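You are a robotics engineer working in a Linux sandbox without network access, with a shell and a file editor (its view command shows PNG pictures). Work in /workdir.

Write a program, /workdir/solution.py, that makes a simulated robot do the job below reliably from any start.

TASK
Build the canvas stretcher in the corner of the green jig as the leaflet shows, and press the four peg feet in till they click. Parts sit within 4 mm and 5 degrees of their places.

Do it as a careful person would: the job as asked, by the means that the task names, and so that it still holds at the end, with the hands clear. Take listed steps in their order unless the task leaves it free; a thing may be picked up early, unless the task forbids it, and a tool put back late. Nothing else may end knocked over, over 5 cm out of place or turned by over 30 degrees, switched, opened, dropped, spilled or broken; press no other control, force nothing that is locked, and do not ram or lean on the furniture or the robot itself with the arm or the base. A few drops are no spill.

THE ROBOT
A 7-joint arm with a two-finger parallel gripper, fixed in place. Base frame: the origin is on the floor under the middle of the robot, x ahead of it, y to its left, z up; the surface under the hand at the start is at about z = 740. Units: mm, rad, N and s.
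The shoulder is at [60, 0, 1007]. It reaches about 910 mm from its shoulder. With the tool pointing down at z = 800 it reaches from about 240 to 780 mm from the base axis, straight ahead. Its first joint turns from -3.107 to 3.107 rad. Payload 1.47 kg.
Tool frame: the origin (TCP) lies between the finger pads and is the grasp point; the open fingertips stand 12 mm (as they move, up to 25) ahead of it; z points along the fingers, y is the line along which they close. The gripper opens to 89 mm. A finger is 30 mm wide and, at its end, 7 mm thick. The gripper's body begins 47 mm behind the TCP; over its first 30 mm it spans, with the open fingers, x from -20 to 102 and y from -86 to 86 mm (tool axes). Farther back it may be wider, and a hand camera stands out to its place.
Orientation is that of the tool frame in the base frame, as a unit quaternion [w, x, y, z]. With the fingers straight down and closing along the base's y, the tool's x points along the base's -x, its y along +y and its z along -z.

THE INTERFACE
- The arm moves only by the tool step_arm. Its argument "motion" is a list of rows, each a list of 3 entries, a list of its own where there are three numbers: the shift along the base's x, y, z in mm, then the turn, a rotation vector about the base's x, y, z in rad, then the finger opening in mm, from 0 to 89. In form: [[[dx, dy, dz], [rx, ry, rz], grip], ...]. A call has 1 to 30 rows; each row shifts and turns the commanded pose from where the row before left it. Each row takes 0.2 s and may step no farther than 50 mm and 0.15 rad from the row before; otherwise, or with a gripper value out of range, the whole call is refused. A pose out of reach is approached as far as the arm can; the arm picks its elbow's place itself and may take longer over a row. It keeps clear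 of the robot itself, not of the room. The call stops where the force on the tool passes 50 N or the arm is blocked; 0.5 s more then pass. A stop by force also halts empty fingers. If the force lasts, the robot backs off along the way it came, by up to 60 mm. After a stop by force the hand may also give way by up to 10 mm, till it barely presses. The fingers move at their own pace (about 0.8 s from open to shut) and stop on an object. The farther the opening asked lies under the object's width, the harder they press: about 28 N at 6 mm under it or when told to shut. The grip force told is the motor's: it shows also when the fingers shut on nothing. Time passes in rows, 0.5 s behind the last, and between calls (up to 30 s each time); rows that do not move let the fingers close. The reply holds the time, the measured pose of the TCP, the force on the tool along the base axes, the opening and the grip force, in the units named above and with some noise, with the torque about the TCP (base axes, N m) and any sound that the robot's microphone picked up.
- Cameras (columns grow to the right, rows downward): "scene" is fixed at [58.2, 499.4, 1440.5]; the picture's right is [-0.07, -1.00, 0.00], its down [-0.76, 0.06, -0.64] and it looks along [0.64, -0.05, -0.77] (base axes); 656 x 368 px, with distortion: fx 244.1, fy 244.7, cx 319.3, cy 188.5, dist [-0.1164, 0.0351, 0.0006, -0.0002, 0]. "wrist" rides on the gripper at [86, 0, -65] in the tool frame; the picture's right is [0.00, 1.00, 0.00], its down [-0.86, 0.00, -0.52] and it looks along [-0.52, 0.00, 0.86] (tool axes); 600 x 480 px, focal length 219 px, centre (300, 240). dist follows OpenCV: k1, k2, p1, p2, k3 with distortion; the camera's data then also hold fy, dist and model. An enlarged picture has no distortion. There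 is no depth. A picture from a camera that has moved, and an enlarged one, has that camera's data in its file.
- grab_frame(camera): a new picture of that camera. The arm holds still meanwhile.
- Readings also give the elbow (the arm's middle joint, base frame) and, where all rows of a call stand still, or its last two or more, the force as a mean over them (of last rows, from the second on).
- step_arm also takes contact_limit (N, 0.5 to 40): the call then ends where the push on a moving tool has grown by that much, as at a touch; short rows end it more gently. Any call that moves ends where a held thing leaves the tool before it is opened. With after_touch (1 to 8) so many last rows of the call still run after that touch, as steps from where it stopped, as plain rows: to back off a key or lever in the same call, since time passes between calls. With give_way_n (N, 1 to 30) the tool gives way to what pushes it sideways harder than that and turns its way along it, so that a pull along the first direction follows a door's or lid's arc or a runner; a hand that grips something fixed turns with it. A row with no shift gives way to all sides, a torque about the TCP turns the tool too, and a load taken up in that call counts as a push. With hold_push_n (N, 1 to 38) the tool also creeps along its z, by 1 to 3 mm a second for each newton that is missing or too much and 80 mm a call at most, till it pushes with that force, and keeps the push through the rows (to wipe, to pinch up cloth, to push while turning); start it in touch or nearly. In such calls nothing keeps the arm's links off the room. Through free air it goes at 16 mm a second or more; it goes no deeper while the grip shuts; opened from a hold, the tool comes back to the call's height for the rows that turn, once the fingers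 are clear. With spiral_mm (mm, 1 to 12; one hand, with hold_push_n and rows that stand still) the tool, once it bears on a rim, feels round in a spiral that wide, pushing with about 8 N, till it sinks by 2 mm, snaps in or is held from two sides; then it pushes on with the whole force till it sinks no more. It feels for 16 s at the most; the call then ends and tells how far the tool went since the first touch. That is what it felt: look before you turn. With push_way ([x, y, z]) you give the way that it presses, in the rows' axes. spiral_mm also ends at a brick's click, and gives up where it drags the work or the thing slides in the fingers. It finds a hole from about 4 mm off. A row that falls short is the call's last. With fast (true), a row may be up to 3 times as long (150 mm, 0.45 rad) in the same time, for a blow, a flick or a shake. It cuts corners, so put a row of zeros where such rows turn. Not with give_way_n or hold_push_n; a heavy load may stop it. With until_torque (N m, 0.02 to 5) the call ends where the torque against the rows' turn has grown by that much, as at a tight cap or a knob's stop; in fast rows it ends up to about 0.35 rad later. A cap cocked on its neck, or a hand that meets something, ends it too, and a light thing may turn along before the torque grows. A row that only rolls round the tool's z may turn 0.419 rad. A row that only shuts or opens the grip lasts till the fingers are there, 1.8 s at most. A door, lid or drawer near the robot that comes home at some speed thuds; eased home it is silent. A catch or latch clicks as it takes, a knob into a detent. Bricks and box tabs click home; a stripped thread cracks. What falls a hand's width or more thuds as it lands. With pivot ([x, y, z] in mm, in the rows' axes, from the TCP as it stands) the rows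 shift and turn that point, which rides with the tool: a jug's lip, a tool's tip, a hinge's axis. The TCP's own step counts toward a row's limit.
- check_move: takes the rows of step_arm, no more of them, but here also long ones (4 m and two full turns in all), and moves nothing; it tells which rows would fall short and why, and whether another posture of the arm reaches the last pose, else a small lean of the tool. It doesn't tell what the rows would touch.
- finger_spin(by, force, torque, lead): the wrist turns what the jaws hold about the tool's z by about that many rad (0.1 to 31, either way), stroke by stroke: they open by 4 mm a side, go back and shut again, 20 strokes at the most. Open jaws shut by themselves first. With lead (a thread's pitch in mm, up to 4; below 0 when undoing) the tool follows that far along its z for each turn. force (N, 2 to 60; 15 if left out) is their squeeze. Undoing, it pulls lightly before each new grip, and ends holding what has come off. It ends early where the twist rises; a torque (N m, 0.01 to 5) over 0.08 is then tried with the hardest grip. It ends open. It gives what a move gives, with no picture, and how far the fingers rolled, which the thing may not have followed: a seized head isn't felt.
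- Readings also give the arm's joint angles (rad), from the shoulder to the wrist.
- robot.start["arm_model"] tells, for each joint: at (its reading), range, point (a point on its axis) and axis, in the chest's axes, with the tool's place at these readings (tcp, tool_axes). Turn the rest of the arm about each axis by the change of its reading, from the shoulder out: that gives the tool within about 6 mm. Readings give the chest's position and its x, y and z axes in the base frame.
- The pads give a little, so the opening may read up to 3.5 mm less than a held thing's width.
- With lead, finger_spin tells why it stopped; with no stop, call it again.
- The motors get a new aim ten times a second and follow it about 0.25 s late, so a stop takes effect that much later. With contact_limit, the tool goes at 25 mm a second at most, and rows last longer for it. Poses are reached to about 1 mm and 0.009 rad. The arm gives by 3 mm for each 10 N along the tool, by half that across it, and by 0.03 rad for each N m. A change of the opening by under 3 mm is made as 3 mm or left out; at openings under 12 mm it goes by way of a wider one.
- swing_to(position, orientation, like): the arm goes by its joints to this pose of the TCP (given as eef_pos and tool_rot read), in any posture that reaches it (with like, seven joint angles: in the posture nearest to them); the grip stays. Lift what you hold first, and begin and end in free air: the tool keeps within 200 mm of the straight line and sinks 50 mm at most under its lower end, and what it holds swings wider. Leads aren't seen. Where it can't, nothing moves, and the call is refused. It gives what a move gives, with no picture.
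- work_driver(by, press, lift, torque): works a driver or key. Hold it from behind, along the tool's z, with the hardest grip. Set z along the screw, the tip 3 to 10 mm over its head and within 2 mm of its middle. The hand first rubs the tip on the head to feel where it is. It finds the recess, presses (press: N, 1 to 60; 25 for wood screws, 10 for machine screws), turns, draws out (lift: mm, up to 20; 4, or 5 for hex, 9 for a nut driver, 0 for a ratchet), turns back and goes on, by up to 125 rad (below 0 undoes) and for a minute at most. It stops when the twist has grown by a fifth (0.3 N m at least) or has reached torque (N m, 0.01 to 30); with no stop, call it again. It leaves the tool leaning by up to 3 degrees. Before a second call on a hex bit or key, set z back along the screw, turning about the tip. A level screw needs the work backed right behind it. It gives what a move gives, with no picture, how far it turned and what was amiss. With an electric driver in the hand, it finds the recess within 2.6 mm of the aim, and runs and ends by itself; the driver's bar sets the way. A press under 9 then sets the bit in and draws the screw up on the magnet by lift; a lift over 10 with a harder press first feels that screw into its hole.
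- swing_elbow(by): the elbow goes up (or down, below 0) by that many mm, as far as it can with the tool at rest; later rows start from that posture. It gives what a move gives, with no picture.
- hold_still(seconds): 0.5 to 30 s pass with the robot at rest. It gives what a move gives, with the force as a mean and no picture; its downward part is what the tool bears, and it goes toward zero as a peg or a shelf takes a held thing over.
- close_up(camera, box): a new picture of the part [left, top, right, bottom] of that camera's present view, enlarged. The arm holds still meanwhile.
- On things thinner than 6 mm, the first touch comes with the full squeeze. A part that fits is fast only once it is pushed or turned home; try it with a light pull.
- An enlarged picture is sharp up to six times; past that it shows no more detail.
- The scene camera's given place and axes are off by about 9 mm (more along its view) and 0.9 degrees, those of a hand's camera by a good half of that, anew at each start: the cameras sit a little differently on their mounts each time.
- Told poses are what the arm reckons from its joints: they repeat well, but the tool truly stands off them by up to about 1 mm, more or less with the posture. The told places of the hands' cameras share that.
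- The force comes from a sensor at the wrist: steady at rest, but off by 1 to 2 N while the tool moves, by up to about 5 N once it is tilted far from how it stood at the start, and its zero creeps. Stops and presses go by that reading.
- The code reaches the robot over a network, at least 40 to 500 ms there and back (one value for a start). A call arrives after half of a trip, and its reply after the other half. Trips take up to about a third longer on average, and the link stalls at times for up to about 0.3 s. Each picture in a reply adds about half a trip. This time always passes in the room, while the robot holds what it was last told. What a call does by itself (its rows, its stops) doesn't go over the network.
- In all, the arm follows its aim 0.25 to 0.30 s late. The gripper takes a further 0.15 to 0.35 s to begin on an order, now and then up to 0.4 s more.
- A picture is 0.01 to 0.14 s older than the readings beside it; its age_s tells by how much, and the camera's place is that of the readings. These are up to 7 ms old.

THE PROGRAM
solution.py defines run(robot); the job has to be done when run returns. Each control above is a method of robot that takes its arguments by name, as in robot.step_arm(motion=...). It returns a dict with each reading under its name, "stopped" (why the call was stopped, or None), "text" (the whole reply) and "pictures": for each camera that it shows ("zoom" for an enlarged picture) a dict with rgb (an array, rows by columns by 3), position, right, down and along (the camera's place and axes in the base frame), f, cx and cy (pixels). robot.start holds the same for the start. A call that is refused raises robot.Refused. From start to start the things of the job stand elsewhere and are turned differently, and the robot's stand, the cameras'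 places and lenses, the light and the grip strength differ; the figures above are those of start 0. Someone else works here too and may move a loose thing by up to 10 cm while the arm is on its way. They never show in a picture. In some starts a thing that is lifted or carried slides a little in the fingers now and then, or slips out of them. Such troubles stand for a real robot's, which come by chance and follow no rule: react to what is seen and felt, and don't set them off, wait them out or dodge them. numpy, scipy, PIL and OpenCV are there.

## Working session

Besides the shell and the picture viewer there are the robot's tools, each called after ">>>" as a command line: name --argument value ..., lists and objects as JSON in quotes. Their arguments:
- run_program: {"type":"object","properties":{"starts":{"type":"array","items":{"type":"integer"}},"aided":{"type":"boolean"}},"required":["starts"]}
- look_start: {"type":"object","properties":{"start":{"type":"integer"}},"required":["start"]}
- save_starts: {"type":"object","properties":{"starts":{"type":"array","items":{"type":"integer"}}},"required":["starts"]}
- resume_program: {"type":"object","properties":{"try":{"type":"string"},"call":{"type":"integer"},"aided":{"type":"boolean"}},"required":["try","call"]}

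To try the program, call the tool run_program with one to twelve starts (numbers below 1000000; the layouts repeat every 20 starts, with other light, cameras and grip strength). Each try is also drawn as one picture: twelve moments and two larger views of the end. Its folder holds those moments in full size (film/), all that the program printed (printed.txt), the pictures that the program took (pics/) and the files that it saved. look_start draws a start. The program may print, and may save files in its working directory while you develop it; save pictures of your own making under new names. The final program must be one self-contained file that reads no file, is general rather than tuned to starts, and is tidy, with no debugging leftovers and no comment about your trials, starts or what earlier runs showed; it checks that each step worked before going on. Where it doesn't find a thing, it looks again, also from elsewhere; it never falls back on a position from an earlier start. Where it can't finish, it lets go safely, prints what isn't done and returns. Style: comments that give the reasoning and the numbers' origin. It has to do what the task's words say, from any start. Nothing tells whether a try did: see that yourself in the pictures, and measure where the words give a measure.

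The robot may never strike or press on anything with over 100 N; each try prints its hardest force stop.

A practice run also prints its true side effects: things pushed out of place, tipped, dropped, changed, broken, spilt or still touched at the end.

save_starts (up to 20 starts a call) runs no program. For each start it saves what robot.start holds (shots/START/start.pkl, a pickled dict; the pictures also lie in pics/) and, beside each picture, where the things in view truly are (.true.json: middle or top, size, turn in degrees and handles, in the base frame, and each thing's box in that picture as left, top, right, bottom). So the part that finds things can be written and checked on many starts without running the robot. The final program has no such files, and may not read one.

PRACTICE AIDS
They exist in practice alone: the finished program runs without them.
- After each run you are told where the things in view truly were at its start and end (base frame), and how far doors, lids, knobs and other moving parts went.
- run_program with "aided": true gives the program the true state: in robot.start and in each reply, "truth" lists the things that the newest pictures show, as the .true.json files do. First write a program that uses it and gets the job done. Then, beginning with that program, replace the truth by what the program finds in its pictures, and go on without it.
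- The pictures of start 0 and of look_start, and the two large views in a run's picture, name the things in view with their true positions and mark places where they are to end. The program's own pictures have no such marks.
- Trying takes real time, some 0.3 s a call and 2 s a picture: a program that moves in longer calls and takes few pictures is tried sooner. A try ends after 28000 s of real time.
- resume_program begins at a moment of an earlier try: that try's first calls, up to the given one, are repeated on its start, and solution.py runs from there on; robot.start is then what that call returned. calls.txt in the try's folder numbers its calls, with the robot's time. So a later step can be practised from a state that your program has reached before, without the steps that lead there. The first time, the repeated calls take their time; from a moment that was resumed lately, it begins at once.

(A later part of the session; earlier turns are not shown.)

View /workdir/tmp/a.png

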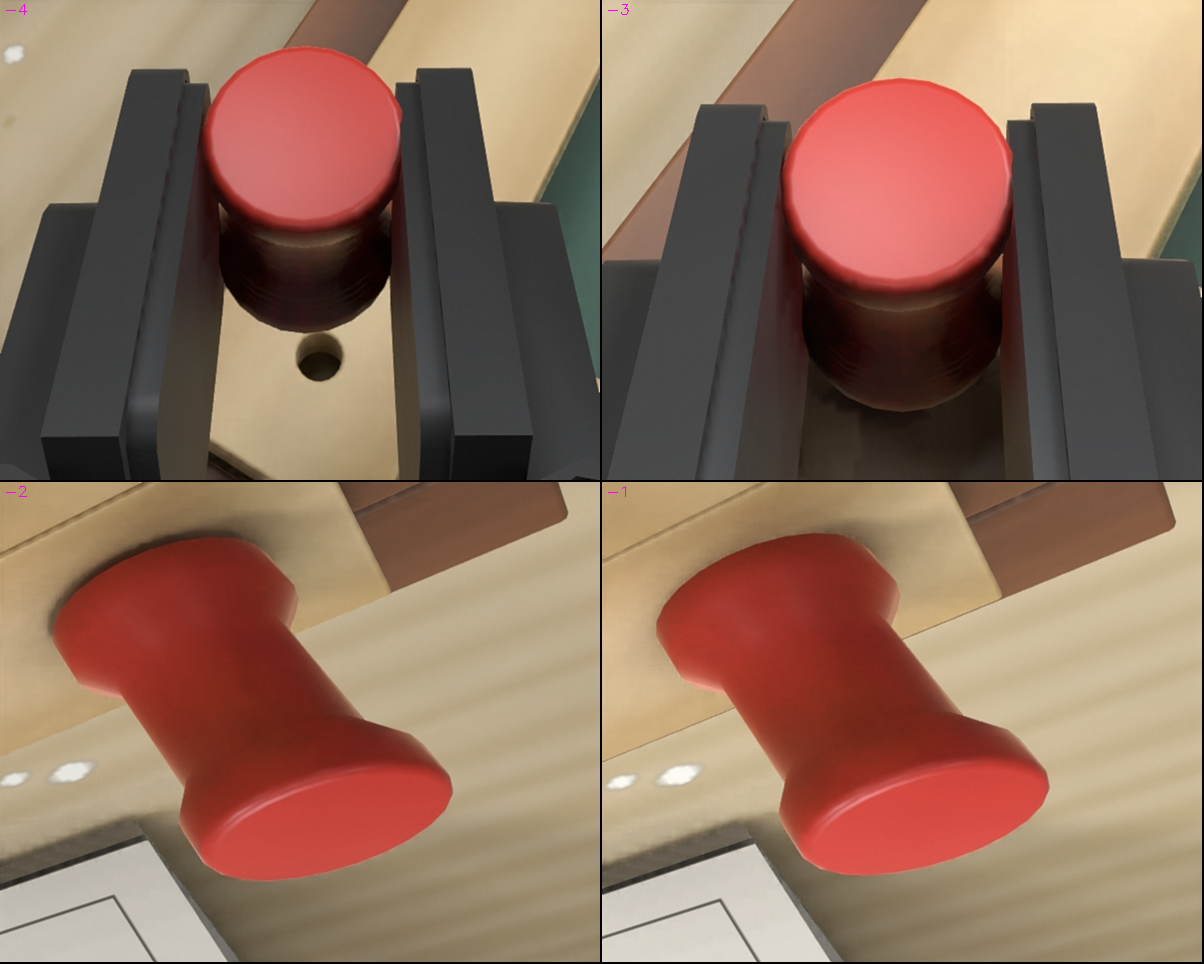

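```bash
cd /workdir && wc -l parts/*.py && cat build.sh resume.sh && cat parts/1_geom.py
```

```text
  151 parts/1_geom.py
  222 parts/2_arm.py
  152 parts/3_things.py
  217 parts/4_vision.py
  115 parts/4_wood.py
  116 parts/4_x_pegs.py
   70 parts/4_y_fixtures.py
  279 parts/5_bench.py
  203 parts/6_hand.py
  136 parts/7_job.py
   15 parts/dev_collect.py
   26 parts/dev_fine.py
   74 parts/dev_log.py
   15 parts/dev_run.py
   69 parts/explore_lib.py
 1860 total
#!/bin/bash
cd /workdir; cat parts/[1-9]_*.py "$@" > solution.py; python3 -c "import ast;ast.parse(open('solution.py').read())"
python3 lint.py
#!/bin/bash
# resume.sh RUN CALL 'python statements using b'   -> builds solution.py that restores a checkpoint
cd /workdir; d=$(ls -d runs/$1*)
{ echo "BLOB = '$(base64 -w0 $d/state_$2.pkl)'"
  echo "def run(robot):"; echo "    robot = LogRobot(robot)"; echo "    b = restore(robot, BLOB)"; echo "    try:"
  echo "$3" | sed 's/^/        /'; echo "    finally:"; echo "        dump(robot)"; } > tmp/dev_resume.py
./build.sh parts/dev_log.py tmp/dev_resume.py
"""Build the canvas stretcher in the corner of the green jig and press its four peg feet in.

The leaflet's order is kept: a long bar into the corner, the two short bars, the cross brace,
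the second long bar, the pegs. Every part is found with the wrist camera by fitting a model of
it to the pictures, is looked at again just before it is gripped, and is measured once it has
been let go. Units are mm, rad and N.
"""
import itertools

import cv2
import numpy as np
from scipy.ndimage import gaussian_filter1d, map_coordinates
from scipy.optimize import least_squares
from scipy.spatial.transform import Rotation

DEG = np.pi / 180
X, Y, Z = np.eye(3)


class Trouble(Exception):
    """A step did not work; the text says what was amiss."""


class NoWay(Trouble):
    """The arm found no way to where it was to go."""


# ---------------------------------------------------------------------------------------------
# Poses and boxes
# ---------------------------------------------------------------------------------------------

def rot(turn):
    return cv2.Rodrigues(np.asarray(turn, float))[0]


def turn_between(start, end):
    """The rotation vector, in the base's axes, that takes one orientation to another."""
    return Rotation.from_matrix(end @ start.T).as_rotvec()


def length(vector):
    return float(np.linalg.norm(vector))


def unit(vectors):
    return vectors / np.maximum(np.linalg.norm(vectors, axis=-1, keepdims=True), 1e-9)


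def wrap(angle):
    return (angle + np.pi) % (2 * np.pi) - np.pi


def bearing(vector):
    return float(np.arctan2(vector[1], vector[0]))


class Pose:
    """A frame: its origin p and its axes, the columns of R. Called on points, it maps them out."""

    def __init__(self, p, R=np.eye(3)):
        self.p, self.R = np.array(p, float), np.array(R, float)
        self.x, self.y, self.z = self.R.T

    def __call__(self, points):
        return np.asarray(points, float) @ self.R.T + self.p

    def __matmul__(self, other):
        return Pose(self(other.p), self.R @ other.R)

    def local(self, points):
        return (np.asarray(points, float) - self.p) @ self.R

    def inverse(self):
        return Pose(-self.p @ self.R, self.R.T)

    def moved(self, shift, turn=(0, 0, 0)):
        """Shifted, and turned about its own origin, along the base's axes."""
        return Pose(self.p + shift, rot(turn) @ self.R)

    def at_height(self, z):
        return Pose([self.p[0], self.p[1], z], self.R)

    def towards(self, other, share):
        return self.moved(share * (other.p - self.p), share * turn_between(self.R, other.R))


def level(p, yaw=0.0):
    return Pose(p, rot(yaw * Z))


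def along_axis(p, axis):
    """A frame whose x is the given axis and whose y is level."""
    x = unit(np.asarray(axis, float))
    y = unit(np.cross(Z, x)) if abs(x[2]) < 0.9999 else Y
    return Pose(p, np.column_stack([x, y, np.cross(x, y)]))


def boxes(pose, spans):
    """Boxes from spans (x0, x1, y0, y1, z0, z1) in a frame: rows of middle, 3 axes, half sizes."""
    spans = np.array(spans, float).reshape(-1, 3, 2)
    result = np.empty((len(spans), 5, 3))
    result[:, 0] = pose(spans.mean(2))
    result[:, 1:4] = pose.R.T
    result[:, 4] = np.abs(spans[:, :, 1] - spans[:, :, 0]) / 2
    return result


def joined(box_sets):
    return np.concatenate([np.empty((0, 5, 3)), *box_sets])


def corners(box_set):
    signs = np.array(list(itertools.product((-1, 1), repeat=3)))
    return (box_set[:, None, 0] + (signs * box_set[:, None, 4]) @ box_set[:, 1:4]).reshape(-1, 3)


def gap(first, second, most=60.0):
    """The least gap between two sets of boxes by separating axes; below 0 where they overlap."""
    apart = first[:, None, 0] - second[None, :, 0]
    outside = np.abs(np.einsum("nmk,mak->nma", apart, second[:, 1:4])) - second[:, 4]
    i, j = np.nonzero(outside.max(2) - np.linalg.norm(first[:, 4], axis=1)[:, None] < most)
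    if not len(i):
        return most
    a, b = first[i], second[j]
    across = np.cross(a[:, 1:4, None], b[:, None, 1:4]).reshape(-1, 9, 3)
    across[np.linalg.norm(across, axis=2) < 1e-4] = Z
    axes = np.concatenate([a[:, 1:4], b[:, 1:4], unit(across)], axis=1)
    free = np.abs(axes @ apart[i, j][:, :, None])
    for box in (a, b):
        free -= np.abs(axes @ box[:, 1:4].transpose(0, 2, 1)) @ box[:, 4, :, None]
    return min(most, float(free.max(1).min()))


def blocked(eye, points, box_set, grow=0.0):
    """Which points cannot be seen from the eye because a box is in the way."""
    hidden = np.zeros(len(points), bool)
    for box in box_set:
        start = box[1:4] @ (eye - box[0])
        way = (points - eye) @ box[1:4].T
        way[np.abs(way) < 1e-9] = 1e-9
        one, other = (-box[4] - grow - start) / way, (box[4] + grow - start) / way
        enter, leave = np.minimum(one, other).max(1), np.maximum(one, other).min(1)
        hidden |= (enter < leave) & (enter < 1) & (leave > 0)
    return hidden


def inside(points, box_set):
    offsets = np.einsum("nmk,mak->nma", points[:, None] - box_set[None, :, 0], box_set[:, 1:4])
    return (np.abs(offsets) < box_set[:, 4]).all(2).any(1)
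```

```bash
cd /workdir && cat parts/2_arm.py parts/3_things.py
```

```text
# ---------------------------------------------------------------------------------------------
# The hand and the arm
# ---------------------------------------------------------------------------------------------

OPEN = 89.0
PAD_HALF_WIDTH, PAD_THICKNESS = 15.0, 7.0
# The wrist camera in the tool frame (columns: right, down, along) and its picture, as specified.
CAMERA = Pose([86, 0, -65], np.array([[0, 1, 0], [-0.856, 0, -0.517], [-0.517, 0, 0.856]]).T)
PICTURE_SIZE, FOCAL_LENGTH = np.array([600, 480]), 219.0
# The hand's outline in the tool frame, measured in side views of it: the body in two steps,
# the box on its back, then the camera's stalk and the camera.
HAND_BODY = [(-23, 29, -52, 52, -90, -47), (-38, 38, -52, 52, -185, -90), (-58, -30, -18, 18, -121, -82)]
HAND_CAMERA = [(30, 90, -7, 7, -128, -85), (73, 111, -15, 15, -102, -66)]


def tip(opening):
    """How far the fingertips stand ahead of the TCP: they swing on links. Measured by touch."""
    return float(np.interp(opening, [0, 22, 34, 44, 60, 89], [24.6, 25.4, 25.0, 24.0, 21.3, 12.5]))


def fingertip_spans(opening):
    """The two pads and the narrower plates behind them, which end 10 mm short of the tips."""
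    half, end = opening / 2, tip(opening)
    return [span for side in (-1, 1) for span in (
        (-PAD_HALF_WIDTH, PAD_HALF_WIDTH, side * half, side * (half + PAD_THICKNESS), end - 40, end),
        (-10, 10, side * half, side * (half + 13.5), end - 48, end - 10))]


def link_spans(opening):
    """The links that carry the fingers; they bulge outward towards the body."""
    half, end = opening / 2, tip(opening)
    return [span for side in (-1, 1) for span in (
        (-15, 15, side * min(half, 14), side * (half + 32), end - 75, end - 43),
        (-9, 9, side * 30, side * min(half + 53, 88), end - 100, end - 56))]


def hand_boxes(pose, opening):
    return boxes(pose, fingertip_spans(opening) + link_spans(opening) + HAND_BODY + HAND_CAMERA)


def aimed(heading, lean=0.0):
    """A tool orientation: the camera looks along the heading, and the fingers lean that way."""
    return rot(heading * Z) @ rot(-lean * Y) @ np.diag([-1.0, 1.0, -1.0])


def heading_of(pose):
    return bearing(np.cross(pose.y, Z))


class Arm:
    """The robot's controls, with a model of its joints to choose postures by."""

    def __init__(self, robot):
        self.robot = robot
        model, chest = robot.start["arm_model"], np.array(robot.start["chest position"])
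        self.model_angles, self.ranges = np.array(model["at"]), np.array(model["range"])
        self.points, self.axes = np.array(model["point"]) + chest, unit(np.array(model["axis"]))
        self.model_tool = Pose(np.array(model["tcp"]) + chest, np.array(model["tool_axes"]).T)
        self.shoulder = self.points[0]
        self.reply = robot.start
        # Rows add to the commanded pose, which is not told, so it is kept track of here.
        self.aim, self.opening = self.pose, OPEN

    @property
    def pose(self):
        w, x, y, z = self.reply["tool_rot"]
        return Pose(self.reply["eef_pos"], Rotation.from_quat([x, y, z, w]).as_matrix())

    @property
    def angles(self):
        return np.array(self.reply["joint angles"])

    @property
    def width(self):
        return self.reply["width"]

    def outward(self, point):
        """The level direction from the shoulder to a point."""
        return unit((point - self.shoulder) * [1, 1, 0])

    def forward(self, angles):
        """The tool's pose, and a point and the axis of each joint, at these joint angles."""
        R, shift = np.eye(3), np.zeros(3)
        points, axes = np.empty((7, 3)), np.empty((7, 3))
        for i, turn in enumerate(angles - self.model_angles):
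            points[i], axes[i] = R @ self.points[i] + shift, R @ self.axes[i]
            R = R @ rot(turn * self.axes[i])
            shift = points[i] - R @ self.points[i]
        return Pose(shift, R) @ self.model_tool, points, axes

    def solve(self, goal, seed):
        """Joint angles for a pose by damped Newton steps. Joint 3, the elbow's swing, stays put."""
        angles, free = np.array(seed, float), [0, 1, 3, 4, 5, 6]
        for _ in range(40):
            tool, points, axes = self.forward(angles)
            # 300 mm, about a link's length, count as much as a radian.
            error = np.r_[(goal.p - tool.p) / 300, turn_between(tool.R, goal.R)]
            if np.abs(error).max() < 2e-3:
                return wrap(angles)
            jacobian = np.vstack([np.cross(axes, tool.p - points).T / 300, axes.T])[:, free]
            step = jacobian.T @ np.linalg.solve(jacobian @ jacobian.T + 2e-3 * np.eye(6), error)
            angles[free] += step * min(1.0, 0.5 / np.abs(step).max())
        return None

    def strain(self, angles):
        """How awkward a posture is; infinite where it leaves no room for the small moves."""
        if angles is None:
            return np.inf
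        room = np.minimum(angles - self.ranges[:, 0], self.ranges[:, 1] - angles)
        # By the arm model the elbow is straight at 0.4 rad of joint 4, and the wrist at 0 of joint 6.
        if room.min() < 0.15 or angles[3] < 0.55:
            return np.inf
        return float(2 * np.maximum(0.6 - room, 0).sum() + abs(angles[2]) + 0.15 * abs(angles[4])
                     + 2 * max(1.0 - angles[3], 0) + 2 * max(0.4 - abs(angles[5]), 0) + 0.3 * (angles[5] < 0))

    def postures(self, goal):
        """The postures that reach a pose, the easiest first; the elbow swings out only if it must."""
        azimuth, found = bearing(self.outward(goal.p)), []
        for swings in ((0.0,), (-0.7, 0.7)):
            for swing, (roll, bend) in itertools.product(swings, ((0, 1.0), (-1.5, 1.2), (1.5, 1.2), (0, -0.8))):
                angles = self.solve(goal, [azimuth, 0.3, swing, 1.8, roll, bend, 0.0])
                if np.isfinite(self.strain(angles)) and all(length(angles - other) > 0.1 for other in found):
                    found.append(angles)
            if found:
                break
        return sorted(found, key=self.strain)

    def track(self, path, angles):
        """The postures along a path, or None where the joints would have to jump or run out."""
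        postures = []
        for pose in path:
            before, angles = angles, self.solve(pose, angles)
            if not np.isfinite(self.strain(angles)) or np.abs(angles - before).max() > 0.6:
                return None
            postures.append(angles)
        return postures

    def link_boxes(self, angles):
        """The wrist and the forearm as boxes: their housings are about 90 mm thick."""
        tool, points, _ = self.forward(angles)
        chain = [tool([0, 0, -185]), tool([0, 0, -250]), points[5], points[3]]
        return joined(boxes(along_axis(a, b - a), [(-back, length(b - a) + 40, -45, 45, -45, 45)])
                      for a, b, back in zip(chain, chain[1:], (0, 40, 40)))

    def _rows(self, path, opening):
        return [[(b.p - a.p).tolist(), turn_between(a.R, b.R).tolist(), float(opening)]
                for a, b in zip([self.aim] + path, path)]

    def line(self, goal, step=40.0, start=None):
        """Poses along the straight way to a goal, within a row's limits of 50 mm and 0.15 rad."""
        start = start or self.aim
        count = int(np.ceil(max(length(goal.p - start.p) / step, length(turn_between(start.R, goal.R)) / 0.13, 1)))
        return [start.towards(goal, (i + 1) / count) for i in range(count)]

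    def can_follow(self, path):
        """Asks the robot whether it could follow a path; it takes 30 rows, but long ones."""
        keep = np.unique(np.linspace(0, len(path) - 1, 30).round().astype(int))
        reply = self.robot.check_move(motion=self._rows([path[i] for i in keep], self.opening))
        return "would fall short" not in reply

    def follow(self, path, touch=None):
        """Follows a path. Returns True if it ended early at a touch of that many newtons."""
        limit = {} if touch is None else {"contact_limit": float(touch)}
        for first in range(0, len(path), 30):
            part, start = path[first:first + 30], self.aim
            self.reply = self.robot.step_arm(motion=self._rows(part, self.opening), **limit)
            stopped = self.reply["stopped"] or self.reply.get("out of reach, approached as far as the arm can")
            if not stopped:
                self.aim = part[-1]
            elif "as much as was asked" in stopped:
                # The commanded pose is then on the rows' line, level with where the tool got to.
                way = part[-1].p - start.p
                self.aim = start.towards(part[-1], (self.pose.p - start.p) @ way / max(way @ way, 1e-9))
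                return True
            else:
                self.aim = self.pose
                raise Trouble(stopped)
        return False

    def move(self, goal, step=40.0, touch=None):
        return self.follow(self.line(goal, step), touch)

    def shift(self, by, step=40.0, touch=None):
        return self.move(self.aim.moved(by), step, touch)

    def true_up(self, way):
        """After a move along a way, takes up the error across it, so that the next move makes it good.

        The arm answers only once its aim is 1 mm off, so an error cannot be nudged out on the spot.
        """
        self.aim = self.pose.moved(((self.aim.p - self.pose.p) @ way) * way)

    def arrive(self, goal, way, run=3.0):
        """Comes to a goal along a way, true across it to about 0.3 mm."""
        self.follow(self.line(goal.moved(-2 * run * way), 15) + self.line(goal.moved(-run * way), 1, goal.moved(-2 * run * way)))
        self.true_up(way)
        self.move(goal, step=1)

    def swing(self, goal, posture, splits=2):
        """Goes by the joints. A swing that the robot refuses is tried again in halves."""
        x, y, z, w = Rotation.from_matrix(goal.R).as_quat().tolist()
        try:
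            self.reply = self.robot.swing_to(position=goal.p.tolist(), orientation=[w, x, y, z], like=posture.tolist())
        except self.robot.Refused as refusal:
            if not splits:
                raise NoWay(str(refusal)) from None
            halfway = (self.angles + posture) / 2
            self.swing(self.forward(halfway)[0], halfway, splits - 1)
            self.swing(goal, posture, splits - 1)
            return
        self.aim = self.pose
        if self.reply["stopped"]:
            raise Trouble(self.reply["stopped"])

    def grip(self, opening):
        """Opens or shuts the fingers and returns the width that they come to."""
        if abs(opening - self.opening) > 0.5:
            self.opening = opening
            self.follow([self.aim])
        return self.width


# ---------------------------------------------------------------------------------------------
# The things of the job. Sizes were measured in enlarged, rectified pictures.
# ---------------------------------------------------------------------------------------------

TABLE_GUESS = 740.0     # as specified; a touch on the jig tells the true height

# The jig's frame lies in the middle of its plate's top: x along the long fence, away from the
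# corner, and y towards the long fence. "Left" is the short fence's side, "far" the long fence's.
PLATE, FENCE = 20.0, 8.0
JIG_PLATE = (-150, 150, -140, 140, -PLATE, 0)
JIG_FENCES = [(-150, 150, 122, 140, 0, FENCE), (-150, -132, 41, 122, 0, FENCE)]
BOARD, RACK = 6.0, 19.0     # tops of the blue boards and of the brown peg rack, over the table
LEAFLET_WIDTH, LEAFLET_HEIGHT, LEAFLET_LEAN = 420.0, 297.0, 27 * DEG     # an A3 sheet on a stand

JIG_COLOUR = np.array([85.0, 120.0, 103.0])     # the plate's red, green and blue under a plain light

# Colour weights that fall from inside to outside across each sort of edge.
WOOD_EDGE, GREEN_EDGE = np.array([0.9, 0.3, -0.2]), np.array([-1.0, 1.0, 0.0])
FENCE_ON_GREEN, FENCE_ON_TABLE = np.array([1.0, -1.0, 0.0]), np.array([0.2, -1.0, -0.2])


class Edges:
    """Points on the edges of a model, each with the way along its edge and the way out."""

    def __init__(self, *rows):
        self.rows = np.concatenate(rows)
        self.points, self.along, self.out, self.colour = self.rows[:, :12].reshape(-1, 4, 3).transpose(1, 0, 2)
        self.group = self.rows[:, 12].astype(int)

    def only(self, keep):
        return Edges(self.rows[keep])


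def edge(start, end, out, colour, group, spacing=4.0):
    """Rows for Edges along a line. The last 2 mm are left out: corners are blurred round."""
    start, end = np.array(start, float), np.array(end, float)
    along = unit(end - start)
    places = np.linspace(2, length(end - start) - 2, max(int(length(end - start) / spacing), 4))
    return np.array([[*(start + place * along), *along, *out, *colour, group] for place in places])


def rim(middle, radius, group):
    """Rows for Edges round a hole in a face that looks along z."""
    ways = [rot(angle * Z) @ X for angle in np.arange(0, 360, 20) * DEG]
    return np.array([[*(middle + radius * way), *np.cross(Z, way), *-way, *WOOD_EDGE, group] for way in ways])


def jig_edges(inset=0.6):
    """The jig's top edges that stand out against the table. They are rounded, so they look set in."""
    x, y, plate, fence = JIG_PLATE[1] - inset, JIG_PLATE[3] - inset, -inset, FENCE - inset
    return Edges(edge((-x, -y, plate), (x, -y, plate), -Y, GREEN_EDGE, 0, 6),
                 edge((x, -y, plate), (x, 115, plate), X, GREEN_EDGE, 1, 6),
                 edge((-x, -y, plate), (-x, 33, plate), -X, GREEN_EDGE, 2, 6),
                 edge((-x, y, fence), (x, y, fence), Y, FENCE_ON_TABLE, 3, 6),
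                 edge((-x, 41, fence), (-x, y, fence), -X, FENCE_ON_TABLE, 4, 6))


JIG_EDGES = jig_edges()

THICK, HOLE_RADIUS = 18.0, 3.35


class BarKind:
    """A sort of bar. Its frame: x along it, y across it, z out of its broad face."""

    def __init__(self, name, overall, body, width, hole=None):
        self.name, self.width, self.hole = name, width, hole
        self.half, self.half_body = overall / 2, body / 2
        self.spans = [(-self.half_body, self.half_body, -width / 2, width / 2, -THICK / 2, THICK / 2)]
        if body < overall:      # the tenons are a third as thick as the bar
            self.spans.append((-self.half, self.half, -width / 2, width / 2, -3, 3))
        self.hole_height = self.spans[-1][5]
        self.flat, self.on_edge = self._edges(Y, Z), self._edges(Z, Y)

    def _edges(self, across, up):
        """The outline of the face that is up. Groups: 0 and 1 the sides, 2 and 3 the ends, 4 and 5 the holes."""
        body, tenon = np.array(self.spans[0][1::2]), np.array(self.spans[-1][1::2])
        rows = []
        for group, side in enumerate((-1, 1)):
            rim_of_body = body * (side * across + up)
            rows.append(edge(rim_of_body - body * X, rim_of_body + body * X, side * across, WOOD_EDGE, group))
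            # Tenons taper over their last 5 mm, by 2 mm on each face.
            end = side * tenon * X + (tenon - 2 * (len(self.spans) - 1)) * up
            half_end = np.maximum(tenon - 1, 3) * across
            rows.append(edge(end - half_end, end + half_end, side * X, WOOD_EDGE, 2 + group, 2.5))
            if self.half - self.half_body > 20:
                rim_of_tenon = tenon * (side * across + up)
                rows += [edge(rim_of_tenon + way * (self.half_body + 3) * X, rim_of_tenon + way * (self.half - 4) * X,
                              side * across, WOOD_EDGE, group) for way in (-1, 1)]
            if self.hole and up is Z:
                rows.append(rim(np.array([side * self.hole, 0, self.hole_height]), HOLE_RADIUS, 4 + group))
        return Edges(*rows)


LONG = BarKind("long bar", overall=254, body=254, width=34, hole=110)
SHORT = BarKind("short bar", overall=203, body=135.5, width=34, hole=85)
BRACE = BarKind("cross brace", overall=157, body=135.5, width=24)


class Bar:
    """A bar where it was last seen. Its z points up, or its y where it stands on its edge."""

    def __init__(self, kind, pose, on_edge=False):
        self.kind, self.pose, self.on_edge = kind, pose, on_edge
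        self.name = kind.name
        self.edges = kind.on_edge if on_edge else kind.flat

    def boxes(self, pose=None):
        return boxes(pose or self.pose, self.kind.spans)

    def take_pose(self, pose):
        """Takes a measured pose. A fit's roll is good to 5 degrees, so a smaller one is taken as none."""
        flat = along_axis(pose.p, pose.x).R @ rot(self.on_edge * np.pi / 2 * X)
        self.pose = Pose(pose.p, flat) if length(turn_between(flat, pose.R)) < 7 * DEG else pose


# A peg's frame: x from its head to its pin, the origin midway along its body. Rows: x, radius.
PEG_PROFILE = np.array([(-13.5, 8.4), (-12.9, 9.0), (-9.6, 9.0), (-6.4, 6.95), (5.7, 6.95), (9.0, 9.5), (13.5, 9.5),
                        (13.5, 2.95), (23.0, 2.95), (24.5, 1.6)])
PEG_HEAD, PEG_SEAT, PEG_POINT, PEG_RADIUS = -13.5, 13.5, 24.5, 9.5


def peg_arc(x, radius, degrees, colour, group):
    """Rows for Edges on a circle round a peg; the angles count from its z."""
    ways = [rot(angle * DEG * X) @ Z for angle in degrees]
    return np.array([[*(x * X + radius * way), *np.cross(X, way), *way, *colour, group] for way in ways])


# Between the pads a peg is seen from behind its head, with its z towards the camera. The head's
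# rim is red; the flange lies in the pads' shade, so it is known by being darker than what is behind.
HELD_PEG_EDGES = Edges(peg_arc(-13.1, 8.95, range(75, 286, 6), (1.0, -1.4, 0.0), 0),
                       peg_arc(PEG_SEAT, PEG_RADIUS, range(-48, 49, 4), (0.0, -1.0, 0.0), 1))


class Peg:
    """A peg foot where it was last seen."""

    name = "peg foot"

    def __init__(self, pose):
        self.pose = pose

    def boxes(self, pose=None):
        return boxes(pose or self.pose, [(PEG_HEAD, PEG_SEAT, -9.5, 9.5, -9.5, 9.5), (PEG_SEAT, PEG_POINT, -3, 3, -3, 3)])

    def take_pose(self, pose):
        self.pose = pose


PART_COUNTS = {LONG.name: 2, SHORT.name: 2, BRACE.name: 1, Peg.name: 4}
```

```bash
cd /workdir && cat parts/4_vision.py parts/4_wood.py
```

```text
# ---------------------------------------------------------------------------------------------
# Pictures
# ---------------------------------------------------------------------------------------------

# Ways in which a pose may change, as rows of a shift and a turn along the base's axes.
ANY_WAY = np.eye(6)
LEVEL_WAYS = ANY_WAY[[0, 1, 5]]


def nudged(pose, ways, amounts):
    """A pose changed in these ways. Turns count in hundredths of a radian: a millimetre at a bar's end."""
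    change = amounts @ ways
    return pose.moved(change[:3], change[3:] / 100)


class Shot:
    """A picture with its camera. The mount is the error of the camera's told place, in its own axes."""

    def __init__(self, picture, mount=np.zeros(6), hand=None, gains=np.ones(3)):
        self.rgb = (picture["rgb"] * gains).astype(np.float32)
        self.told = Pose(picture["position"], np.column_stack([picture[k] for k in ("right", "down", "along")]))
        self.focal = np.array([picture["f"], picture.get("fy", picture["f"])])
        self.centre = np.array([picture["cx"], picture["cy"]]) - 0.5    # pixels count from their middles
        self.radial = picture["dist"][:2] if "dist" in picture else None
        self.hand = joined([]) if hand is None else hand
        self.remount(mount)

    def remount(self, mount):
        self.place(self.told @ nudged(Pose([0, 0, 0]), ANY_WAY, mount))

    def place(self, camera):
        self.camera, self.eye = camera, camera.p

    def project(self, points):
        local = self.camera.local(points)
        flat = local[..., :2] / np.maximum(local[..., 2:], 1.0)
        if self.radial is not None:
            square = np.minimum((flat ** 2).sum(-1, keepdims=True), 3.0)
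            flat = flat * (1 + self.radial[0] * square + self.radial[1] * square ** 2)
        return flat * self.focal + self.centre

    def scale(self, points):
        """Pixels to the millimetre at these points."""
        return self.focal[0] / np.maximum(self.camera.local(points)[..., 2], 1.0)

    def rays(self, pixels):
        flat = (np.asarray(pixels, float) - self.centre) / self.focal
        return unit(np.concatenate([flat, np.ones_like(flat[..., :1])], -1)) @ self.camera.R.T

    def on_plane(self, pixels, z):
        rays = self.rays(pixels)
        return self.eye + rays * (z - self.eye[2]) / np.minimum(rays[..., 2:], -0.05)

    def sample(self, pixels, image=None):
        """The picture, or a map of its size, at a grid of pixels."""
        pixels = np.clip(pixels, -9, 9999).astype(np.float32)
        return cv2.remap(self.rgb if image is None else image, pixels, None, cv2.INTER_LINEAR, borderMode=cv2.BORDER_REPLICATE)

    def sees(self, points, border=3, grow=3.0):
        """Which points lie in the picture and not behind the hand."""
        pixels = self.project(points)
        within = ((pixels > border) & (pixels < np.array(self.rgb.shape[1::-1]) - 1 - border)).all(-1)
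        return within & ~blocked(self.eye, points, self.hand, grow)


class Plan:
    """A picture redrawn as a map of a level plane: x runs along the columns, y along the rows."""

    def __init__(self, shot, frame, span, cell):
        self.shot, self.frame, self.cell, self.origin = shot, frame, cell, np.array([span[0], span[2]])
        grid = np.stack(np.meshgrid(np.arange((span[1] - span[0]) // cell), np.arange((span[3] - span[2]) // cell)), -1)
        points = self.place(grid)
        self.rgb = shot.sample(shot.project(points))
        # What the hand hides is worked out for every third cell only, to save time.
        seen = shot.sees(points[::3, ::3].reshape(-1, 3), grow=6.0).reshape(points[::3, ::3].shape[:2])
        self.seen = np.kron(seen, np.ones((3, 3), bool))[:grid.shape[0], :grid.shape[1]]

    def place(self, cells):
        flat = self.origin + np.asarray(cells, float) * self.cell
        return self.frame(np.concatenate([flat, np.zeros_like(flat[..., :1])], -1))


def tints(rgb, blur=1.0):
    """Red over green, blue over green, and green, as logarithms: shade leaves the first two alone."""
    logs = np.log(cv2.GaussianBlur(rgb, (0, 0), blur) + 4)
    return np.stack([logs[..., 0] - logs[..., 1], logs[..., 2] - logs[..., 1], logs[..., 1]], -1)


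def is_green(tint):
    """The jig's green. The sum of the two tints is the same under a warm or a cold light."""
    return (tint[..., 0] + tint[..., 1] < -0.33) & (tint[..., 0] < -0.08) & (tint[..., 2] > np.log(35))


def patches(mask, least, opening=3, closing=1):
    """The outlines of a mask's patches of at least so many cells, the largest first."""
    mask = cv2.morphologyEx(mask.astype(np.uint8), cv2.MORPH_OPEN, np.ones((opening, opening), np.uint8))
    mask = cv2.morphologyEx(mask, cv2.MORPH_CLOSE, np.ones((closing, closing), np.uint8))
    outlines = cv2.findContours(mask, cv2.RETR_EXTERNAL, cv2.CHAIN_APPROX_NONE)[0]
    return sorted((o[:, 0] for o in outlines if cv2.contourArea(o) >= least), key=cv2.contourArea, reverse=True)


def rectangle(points):
    """The least rectangle round level points: its frame and its half sizes."""
    middle, size, angle = cv2.minAreaRect(points[:, :2].astype(np.float32))
    return level([*middle, points[0, 2]], angle * DEG), np.array(size) / 2


class Matches:
    """For each visible point of a model's edges, the picture's edge nearest across it."""

    def __init__(self, shot, edges, pose, reach, cover):
        points = pose(edges.points)
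        visible = shot.sees(points, border=5) & ~blocked(shot.eye, points, cover, -0.3)
        self.shot, self.edges, points = shot, edges.only(visible), points[visible]
        self.pixels = shot.project(points)
        along = unit(shot.project(points + self.edges.along @ pose.R.T) - self.pixels)
        self.normals = along[:, ::-1] * [1, -1]
        outward = shot.project(points + self.edges.out @ pose.R.T) - self.pixels
        self.normals *= np.sign((self.normals * outward).sum(1))[:, None]
        self.scale = shot.scale(points)
        self.contrast = np.zeros(len(points))
        if len(points):
            self._search(along, reach)

    def _search(self, along, reach):
        # The reach covers 12 samples either way, half a pixel apart at the least.
        stride = np.maximum(reach * self.scale / 12, 0.5)[:, None]
        steps = np.arange(-18, 19)
        line = self.pixels[:, None] + (steps * stride)[..., None] * self.normals[:, None]
        colours = sum(self.shot.sample(line + shift * along[:, None]) for shift in (-1.2, 0, 1.2)) / 3
        signal = (colours * self.edges.colour[:, None]).sum(2)
        sigma = max(1.0, 1.0 / np.median(stride))
        fall = -gaussian_filter1d(signal, sigma, axis=1, order=1) * sigma * 2.5
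        fall /= gaussian_filter1d(colours.max(2), 3 * sigma, axis=1) + 25
        # Of several edges the nearer is preferred, and a strong one does not win by strength alone.
        peak = (fall >= np.roll(fall, 1, 1)) & (fall > np.roll(fall, -1, 1)) & (np.abs(steps) <= 14)
        best = np.argmax(peak * np.sqrt(np.clip(fall, 0, 0.3)) * np.exp(-(steps / 14.0) ** 2), axis=1).clip(1, 35)
        before, at, after = (fall[np.arange(len(fall)), best + k] for k in (-1, 0, 1))
        offset = steps[best] + np.clip(0.5 * (before - after) / np.minimum(before - 2 * at + after, -1e-9), -1, 1)
        self.pixels = self.pixels + offset[:, None] * stride * self.normals
        self.contrast = at * peak.any(1)

    def misses(self, pose):
        """How far, in mm, the model's edges lie off the matched ones."""
        return ((self.shot.project(pose(self.edges.points)) - self.pixels) * self.normals).sum(1) / self.scale

    def weighted(self, pose):
        # Grain and the table's stripes give contrasts of about 0.03; real edges have 0.06 and more.
        return self.misses(pose) * np.clip((self.contrast - 0.03) / 0.08, 0, 1)


def fit_edges(shots, edges, pose, cover, ways=ANY_WAY, reaches=(7, 4, 2, 1.2)):
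    """Pulls a model onto the pictures. cover(pose) gives the boxes that may hide its edges.

    Returns the pose, and for each group of edges in view the share of it that was found.
    """
    for reach in reaches:
        found = [Matches(shot, edges, pose, reach, cover(pose)) for shot in shots]

        def misses(amounts, found=found, pose=pose):
            trial = nudged(pose, ways, amounts)
            # The small last term keeps a way that the pictures say nothing about where it is.
            return np.concatenate([matches.weighted(trial) for matches in found] + [0.03 * amounts])

        best = least_squares(misses, np.zeros(len(ways)), loss="cauchy", f_scale=reach / 4, max_nfev=8, xtol=1e-3)
        pose = nudged(pose, ways, best.x)
    groups = np.concatenate([matches.edges.group for matches in found])
    good = np.concatenate([(np.abs(m.misses(pose)) < 0.8 + 0.9 / m.scale) & (m.contrast > 0.045) for m in found])
    return pose, {g: float(good[groups == g].mean()) for g in np.unique(groups) if (groups == g).sum() >= 4}


def spot_jig(shots, top):
    """The frame and half sizes of the largest green patch within the arm's reach, or None."""
    plans = [Plan(shot, level([0, 0, top]), (-700, 1000, -1000, 1000), 3.0) for shot in shots]
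    green = np.any([is_green(tints(plan.rgb)) & plan.seen for plan in plans], axis=0)
    found = patches(green, 300 * 280 / 3 / 3.0 ** 2, closing=17)    # a third of the plate will do; bars are bridged
    return rectangle(plans[0].place(found[0])) if found else None


def orient_jig(shot, patch):
    """The jig's rough pose from its green patch: the way round that puts the fences on brown."""
    tint = tints(shot.rgb)
    fences = np.array([[(x, 131.5, FENCE) for x in range(-140, 141, 20)] + [(-141.5, y, FENCE) for y in range(50, 121, 10)]])
    # The fence hides 17 mm of the plate's far side, so the patch lies 8.5 mm off the middle.
    trials = [patch @ level([0, 0, 0], quarter * np.pi / 2) @ level([0, 8.5, 0]) for quarter in range(4)]
    return max(trials, key=lambda pose: np.median(shot.sample(shot.project(pose(fences)), tint)[..., 0]))


def colour_gains(shots, jig):
    """Gains that give the jig's plate a set colour, and with it all other things, whatever the light."""
    points = jig([(x, y, 0) for x in range(-120, 121, 20) for y in range(-120, 101, 20)])
    colours = [shot.sample(shot.project(points)[None])[0][shot.sees(points)] for shot in shots]
    return JIG_COLOUR / np.median(np.concatenate(colours), axis=0)


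def calibrate(shots, jig, mount, reaches):
    """The camera's mount error and the jig's pose, from pictures of the jig taken all round.

    An error of the mount goes with the hand while the jig stays, which tells the two apart.
    """
    for reach in reaches:
        for shot in shots:
            shot.remount(mount)
        found = [Matches(shot, JIG_EDGES, jig, reach, joined([])) for shot in shots]

        def misses(values, found=found, jig=jig):
            for shot in shots:
                shot.remount(values[:6])
            trial = nudged(jig, LEVEL_WAYS, values[6:])
            return np.concatenate([matches.weighted(trial) for matches in found] + [0.02 * values])

        best = least_squares(misses, np.r_[mount, 0, 0, 0], loss="soft_l1", f_scale=reach / 6, max_nfev=10).x
        error = float(np.median(np.abs(misses(best))))
        mount, jig = best[:6], nudged(jig, LEVEL_WAYS, best[6:])
    return mount, jig, error


# ----- bars

def bar_guesses(shot, frame, span, kinds, on_edge=False):
    """Places where a bright strip has a bar's size, by trying every place and heading on a map."""
    cell = 2.0
    plan = Plan(shot, frame, span, cell)
    tint = tints(plan.rgb, 0.7)
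    bright = cv2.GaussianBlur(np.log(np.maximum(plan.rgb @ WOOD_EDGE, 0) + 25).astype(np.float32), (0, 0), 0.6)
    layers = np.dstack([bright, plan.seen, is_wood(tint) | ~plan.seen]).astype(np.float32)
    side = int(length(bright.shape))
    found = {kind: [] for kind in kinds}
    for angle in np.arange(0, 180, 2.5):
        turn = cv2.getRotationMatrix2D((bright.shape[1] / 2, bright.shape[0] / 2), angle, 1)
        turn[:, 2] += (side - np.array(bright.shape[::-1])) / 2
        turned, seen, wood = cv2.split(cv2.warpAffine(layers, turn, (side, side)))
        seen = cv2.erode(seen, np.ones((3, 3), np.uint8)) > 0.99
        rise = [(np.roll(turned, -1, axis) - np.roll(turned, 1, axis)) * seen for axis in (0, 1)]
        for kind in kinds:
            half, body = round(kind.half / cell), round(kind.half_body / cell)
            across = round((THICK if on_edge else kind.width) / 2 / cell)
            # The slack lets a bar lie a little higher, lower or rolled, which changes its size on the map.
            sides = [np.roll(cv2.dilate(cv2.blur((way * rise[0]).clip(-0.05, 0.15), (2 * body + 1, 1)), np.ones((3, 1))), way * across, 0)
                     for way in (-1, 1)]
            ends = [np.roll(cv2.dilate(cv2.blur((way * rise[1]).clip(-0.05, 0.15), (1, 2 * across - 3)), np.ones((1, 5))), way * half, 1)
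                    for way in (-1, 1)]
            score = sum(sides) + np.minimum(*sides) + 0.6 * (sum(ends) + np.minimum(*ends))
            score *= cv2.blur(wood, (2 * body + 1, across)) ** 3
            rows, columns = np.nonzero((score > 0.12) & (score == cv2.dilate(score, np.ones((9, 15)))))
            cells = np.column_stack([columns, rows, np.ones(len(rows))]) @ cv2.invertAffineTransform(turn).T
            found[kind] += [(value, level(place, bearing(frame.x) + angle * DEG))
                            for value, place in zip(score[rows, columns], plan.place(cells))]
    return found


def is_wood(tint):
    """Pale wood, be it a bar's or the table's, under any of the lights."""
    red, blue = tint[..., 0], tint[..., 1]
    return (red > -0.1) & (red < 0.5) & (blue < -0.05) & (blue > -0.8) & (tint[..., 2] > np.log(45))


def fit_bar(shots, bar, others, ways=ANY_WAY, reaches=(7, 4, 2, 1.2)):
    """A bar pulled onto the pictures, and a mark from 0 to 1 for how well both sides and both ends fit."""
    pose, shares = fit_edges(shots, bar.edges, bar.pose, lambda pose: joined([bar.boxes(pose)[:1], others]), ways, reaches)
    # An end is borne out by its edge or by its hole; what is out of sight counts half.
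    marks = [max((shares[group] for group in groups if group in shares), default=0.5) for groups in ((0,), (1,), (2, 4), (3, 5))]
    return float(np.mean(marks) + min(marks)) / 2 * (len(shares) >= 3), Bar(bar.kind, pose, bar.on_edge)


def fit_loose_bar(shots, bar, others):
    """As fit_bar, for a bar that may lie rolled over a board's edge: 6 mm under one side make 15 degrees."""
    best = fit_bar(shots, bar, others)
    middle = best[1].pose.p if best[0] > 0.3 else bar.pose.p
    for roll in (-15, 15, 0) * (0.25 < best[0] < 0.85):
        rolled = Pose(middle, along_axis(middle, best[1].pose.x).R @ rot((roll + 90 * bar.on_edge) * DEG * X))
        best = max(best, fit_bar(shots, Bar(bar.kind, rolled, bar.on_edge), others, reaches=(3, 2, 1.2)), key=lambda fit: fit[0])
    return best


def fit_built_bar(shot, bar, others):
    """As fit_bar, for a bar that lies flat on the jig; one that has been shoved is sought a little farther."""
    best = fit_bar([shot], bar, others, LEVEL_WAYS, (4, 2, 1.2))
    if best[0] < 0.7:
        best = max(best, fit_bar([shot], bar, others, LEVEL_WAYS, (16, 8, 4, 2, 1.2)), key=lambda fit: fit[0])
    return best


def fit_hole(shot, middle, others):
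    """The middle of a hole in a level face, from where it is expected, and the share of its rim that was found."""
    pose, shares = fit_edges([shot], Edges(rim(np.zeros(3), HOLE_RADIUS, 0)), Pose(middle), lambda _: others, ANY_WAY[:2], (4, 2.5, 1.5, 0.8))
    return shares.get(0, 0.0), pose.p


def fit_held_bar(shot, bar):
    """As fit_bar, for a bar between the pads: it may have slid and tipped, but only in their plane."""
    across = bar.pose.z if bar.on_edge else bar.pose.y
    best = (0.0, bar)
    for slid, tipped in sorted(itertools.product((0, 10, -10, 20, -20, 32, -32), (0, 7, -7)), key=lambda way: length(way)):
        if best[0] < 0.8:
            guess = Bar(bar.kind, bar.pose.moved(slid * bar.pose.x, tipped * DEG * across), bar.on_edge)
            mark, fitted = fit_bar([shot], guess, joined([]))
            shift, turn = fitted.pose.p - bar.pose.p, turn_between(bar.pose.R, fitted.pose.R)
            if mark > best[0] + 0.05 and abs(shift @ across) < 3 and length(np.cross(turn, across)) < 5 * DEG:
                pose = bar.pose.moved(shift - (shift @ across) * across, (turn @ across) * across)
                best = mark, Bar(bar.kind, pose, bar.on_edge)
    return best


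def find_bars(shots, frame, span, kinds, others, on_edge=False):
    """The bars that lie on a frame's plane within a span, each with its mark."""
    found = []
    height = max(kind.width for kind in kinds) if on_edge else THICK
    guesses = [bar_guesses(shot, frame.moved(height * Z), span, kinds, on_edge) for shot in shots]
    for kind in kinds:
        tried = []
        for _, pose in sorted((guess for of_shot in guesses for guess in of_shot[kind]), key=lambda guess: -guess[0]):
            pose = pose.moved(-height / 2 * Z, on_edge * np.pi / 2 * pose.x)
            if len(tried) < 7 and all(length(pose.p - other) > 12 for other in tried) and not inside(pose.p[None], others)[0]:
                tried.append(pose.p)
                found.append(fit_loose_bar(shots, Bar(kind, pose, on_edge), others))
    return found


def mortise_side(shots, bar, others):
    """+1 or -1: the side of a long bar, along its y, that has the mortise for the brace; 0 if unclear.

    The mortise is a dark slot in the middle of one side, and is compared with the wood beside it.
    """
    evidence = 0.0
    for shot, side in itertools.product(shots, (-1, 1)):
        points = bar.pose([(x, side * (LONG.width / 2 + 0.5), z) for x in (-7, 0, 7, -30, -22, 22, 30) for z in (-1, 0.5, 2)])
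        facing = unit(shot.eye - bar.pose.p) @ bar.pose.y * side
        if facing > 0.25 and shot.sees(points).all() and not blocked(shot.eye, points, others).any():
            red = shot.sample(shot.project(points)[None])[0, :, 0]
            evidence += side * np.clip(0.82 - np.median(red[:9]) / np.median(red[9:]), -0.15, 0.15)
    return int(np.sign(evidence)) if abs(evidence) > 0.08 else 0
```

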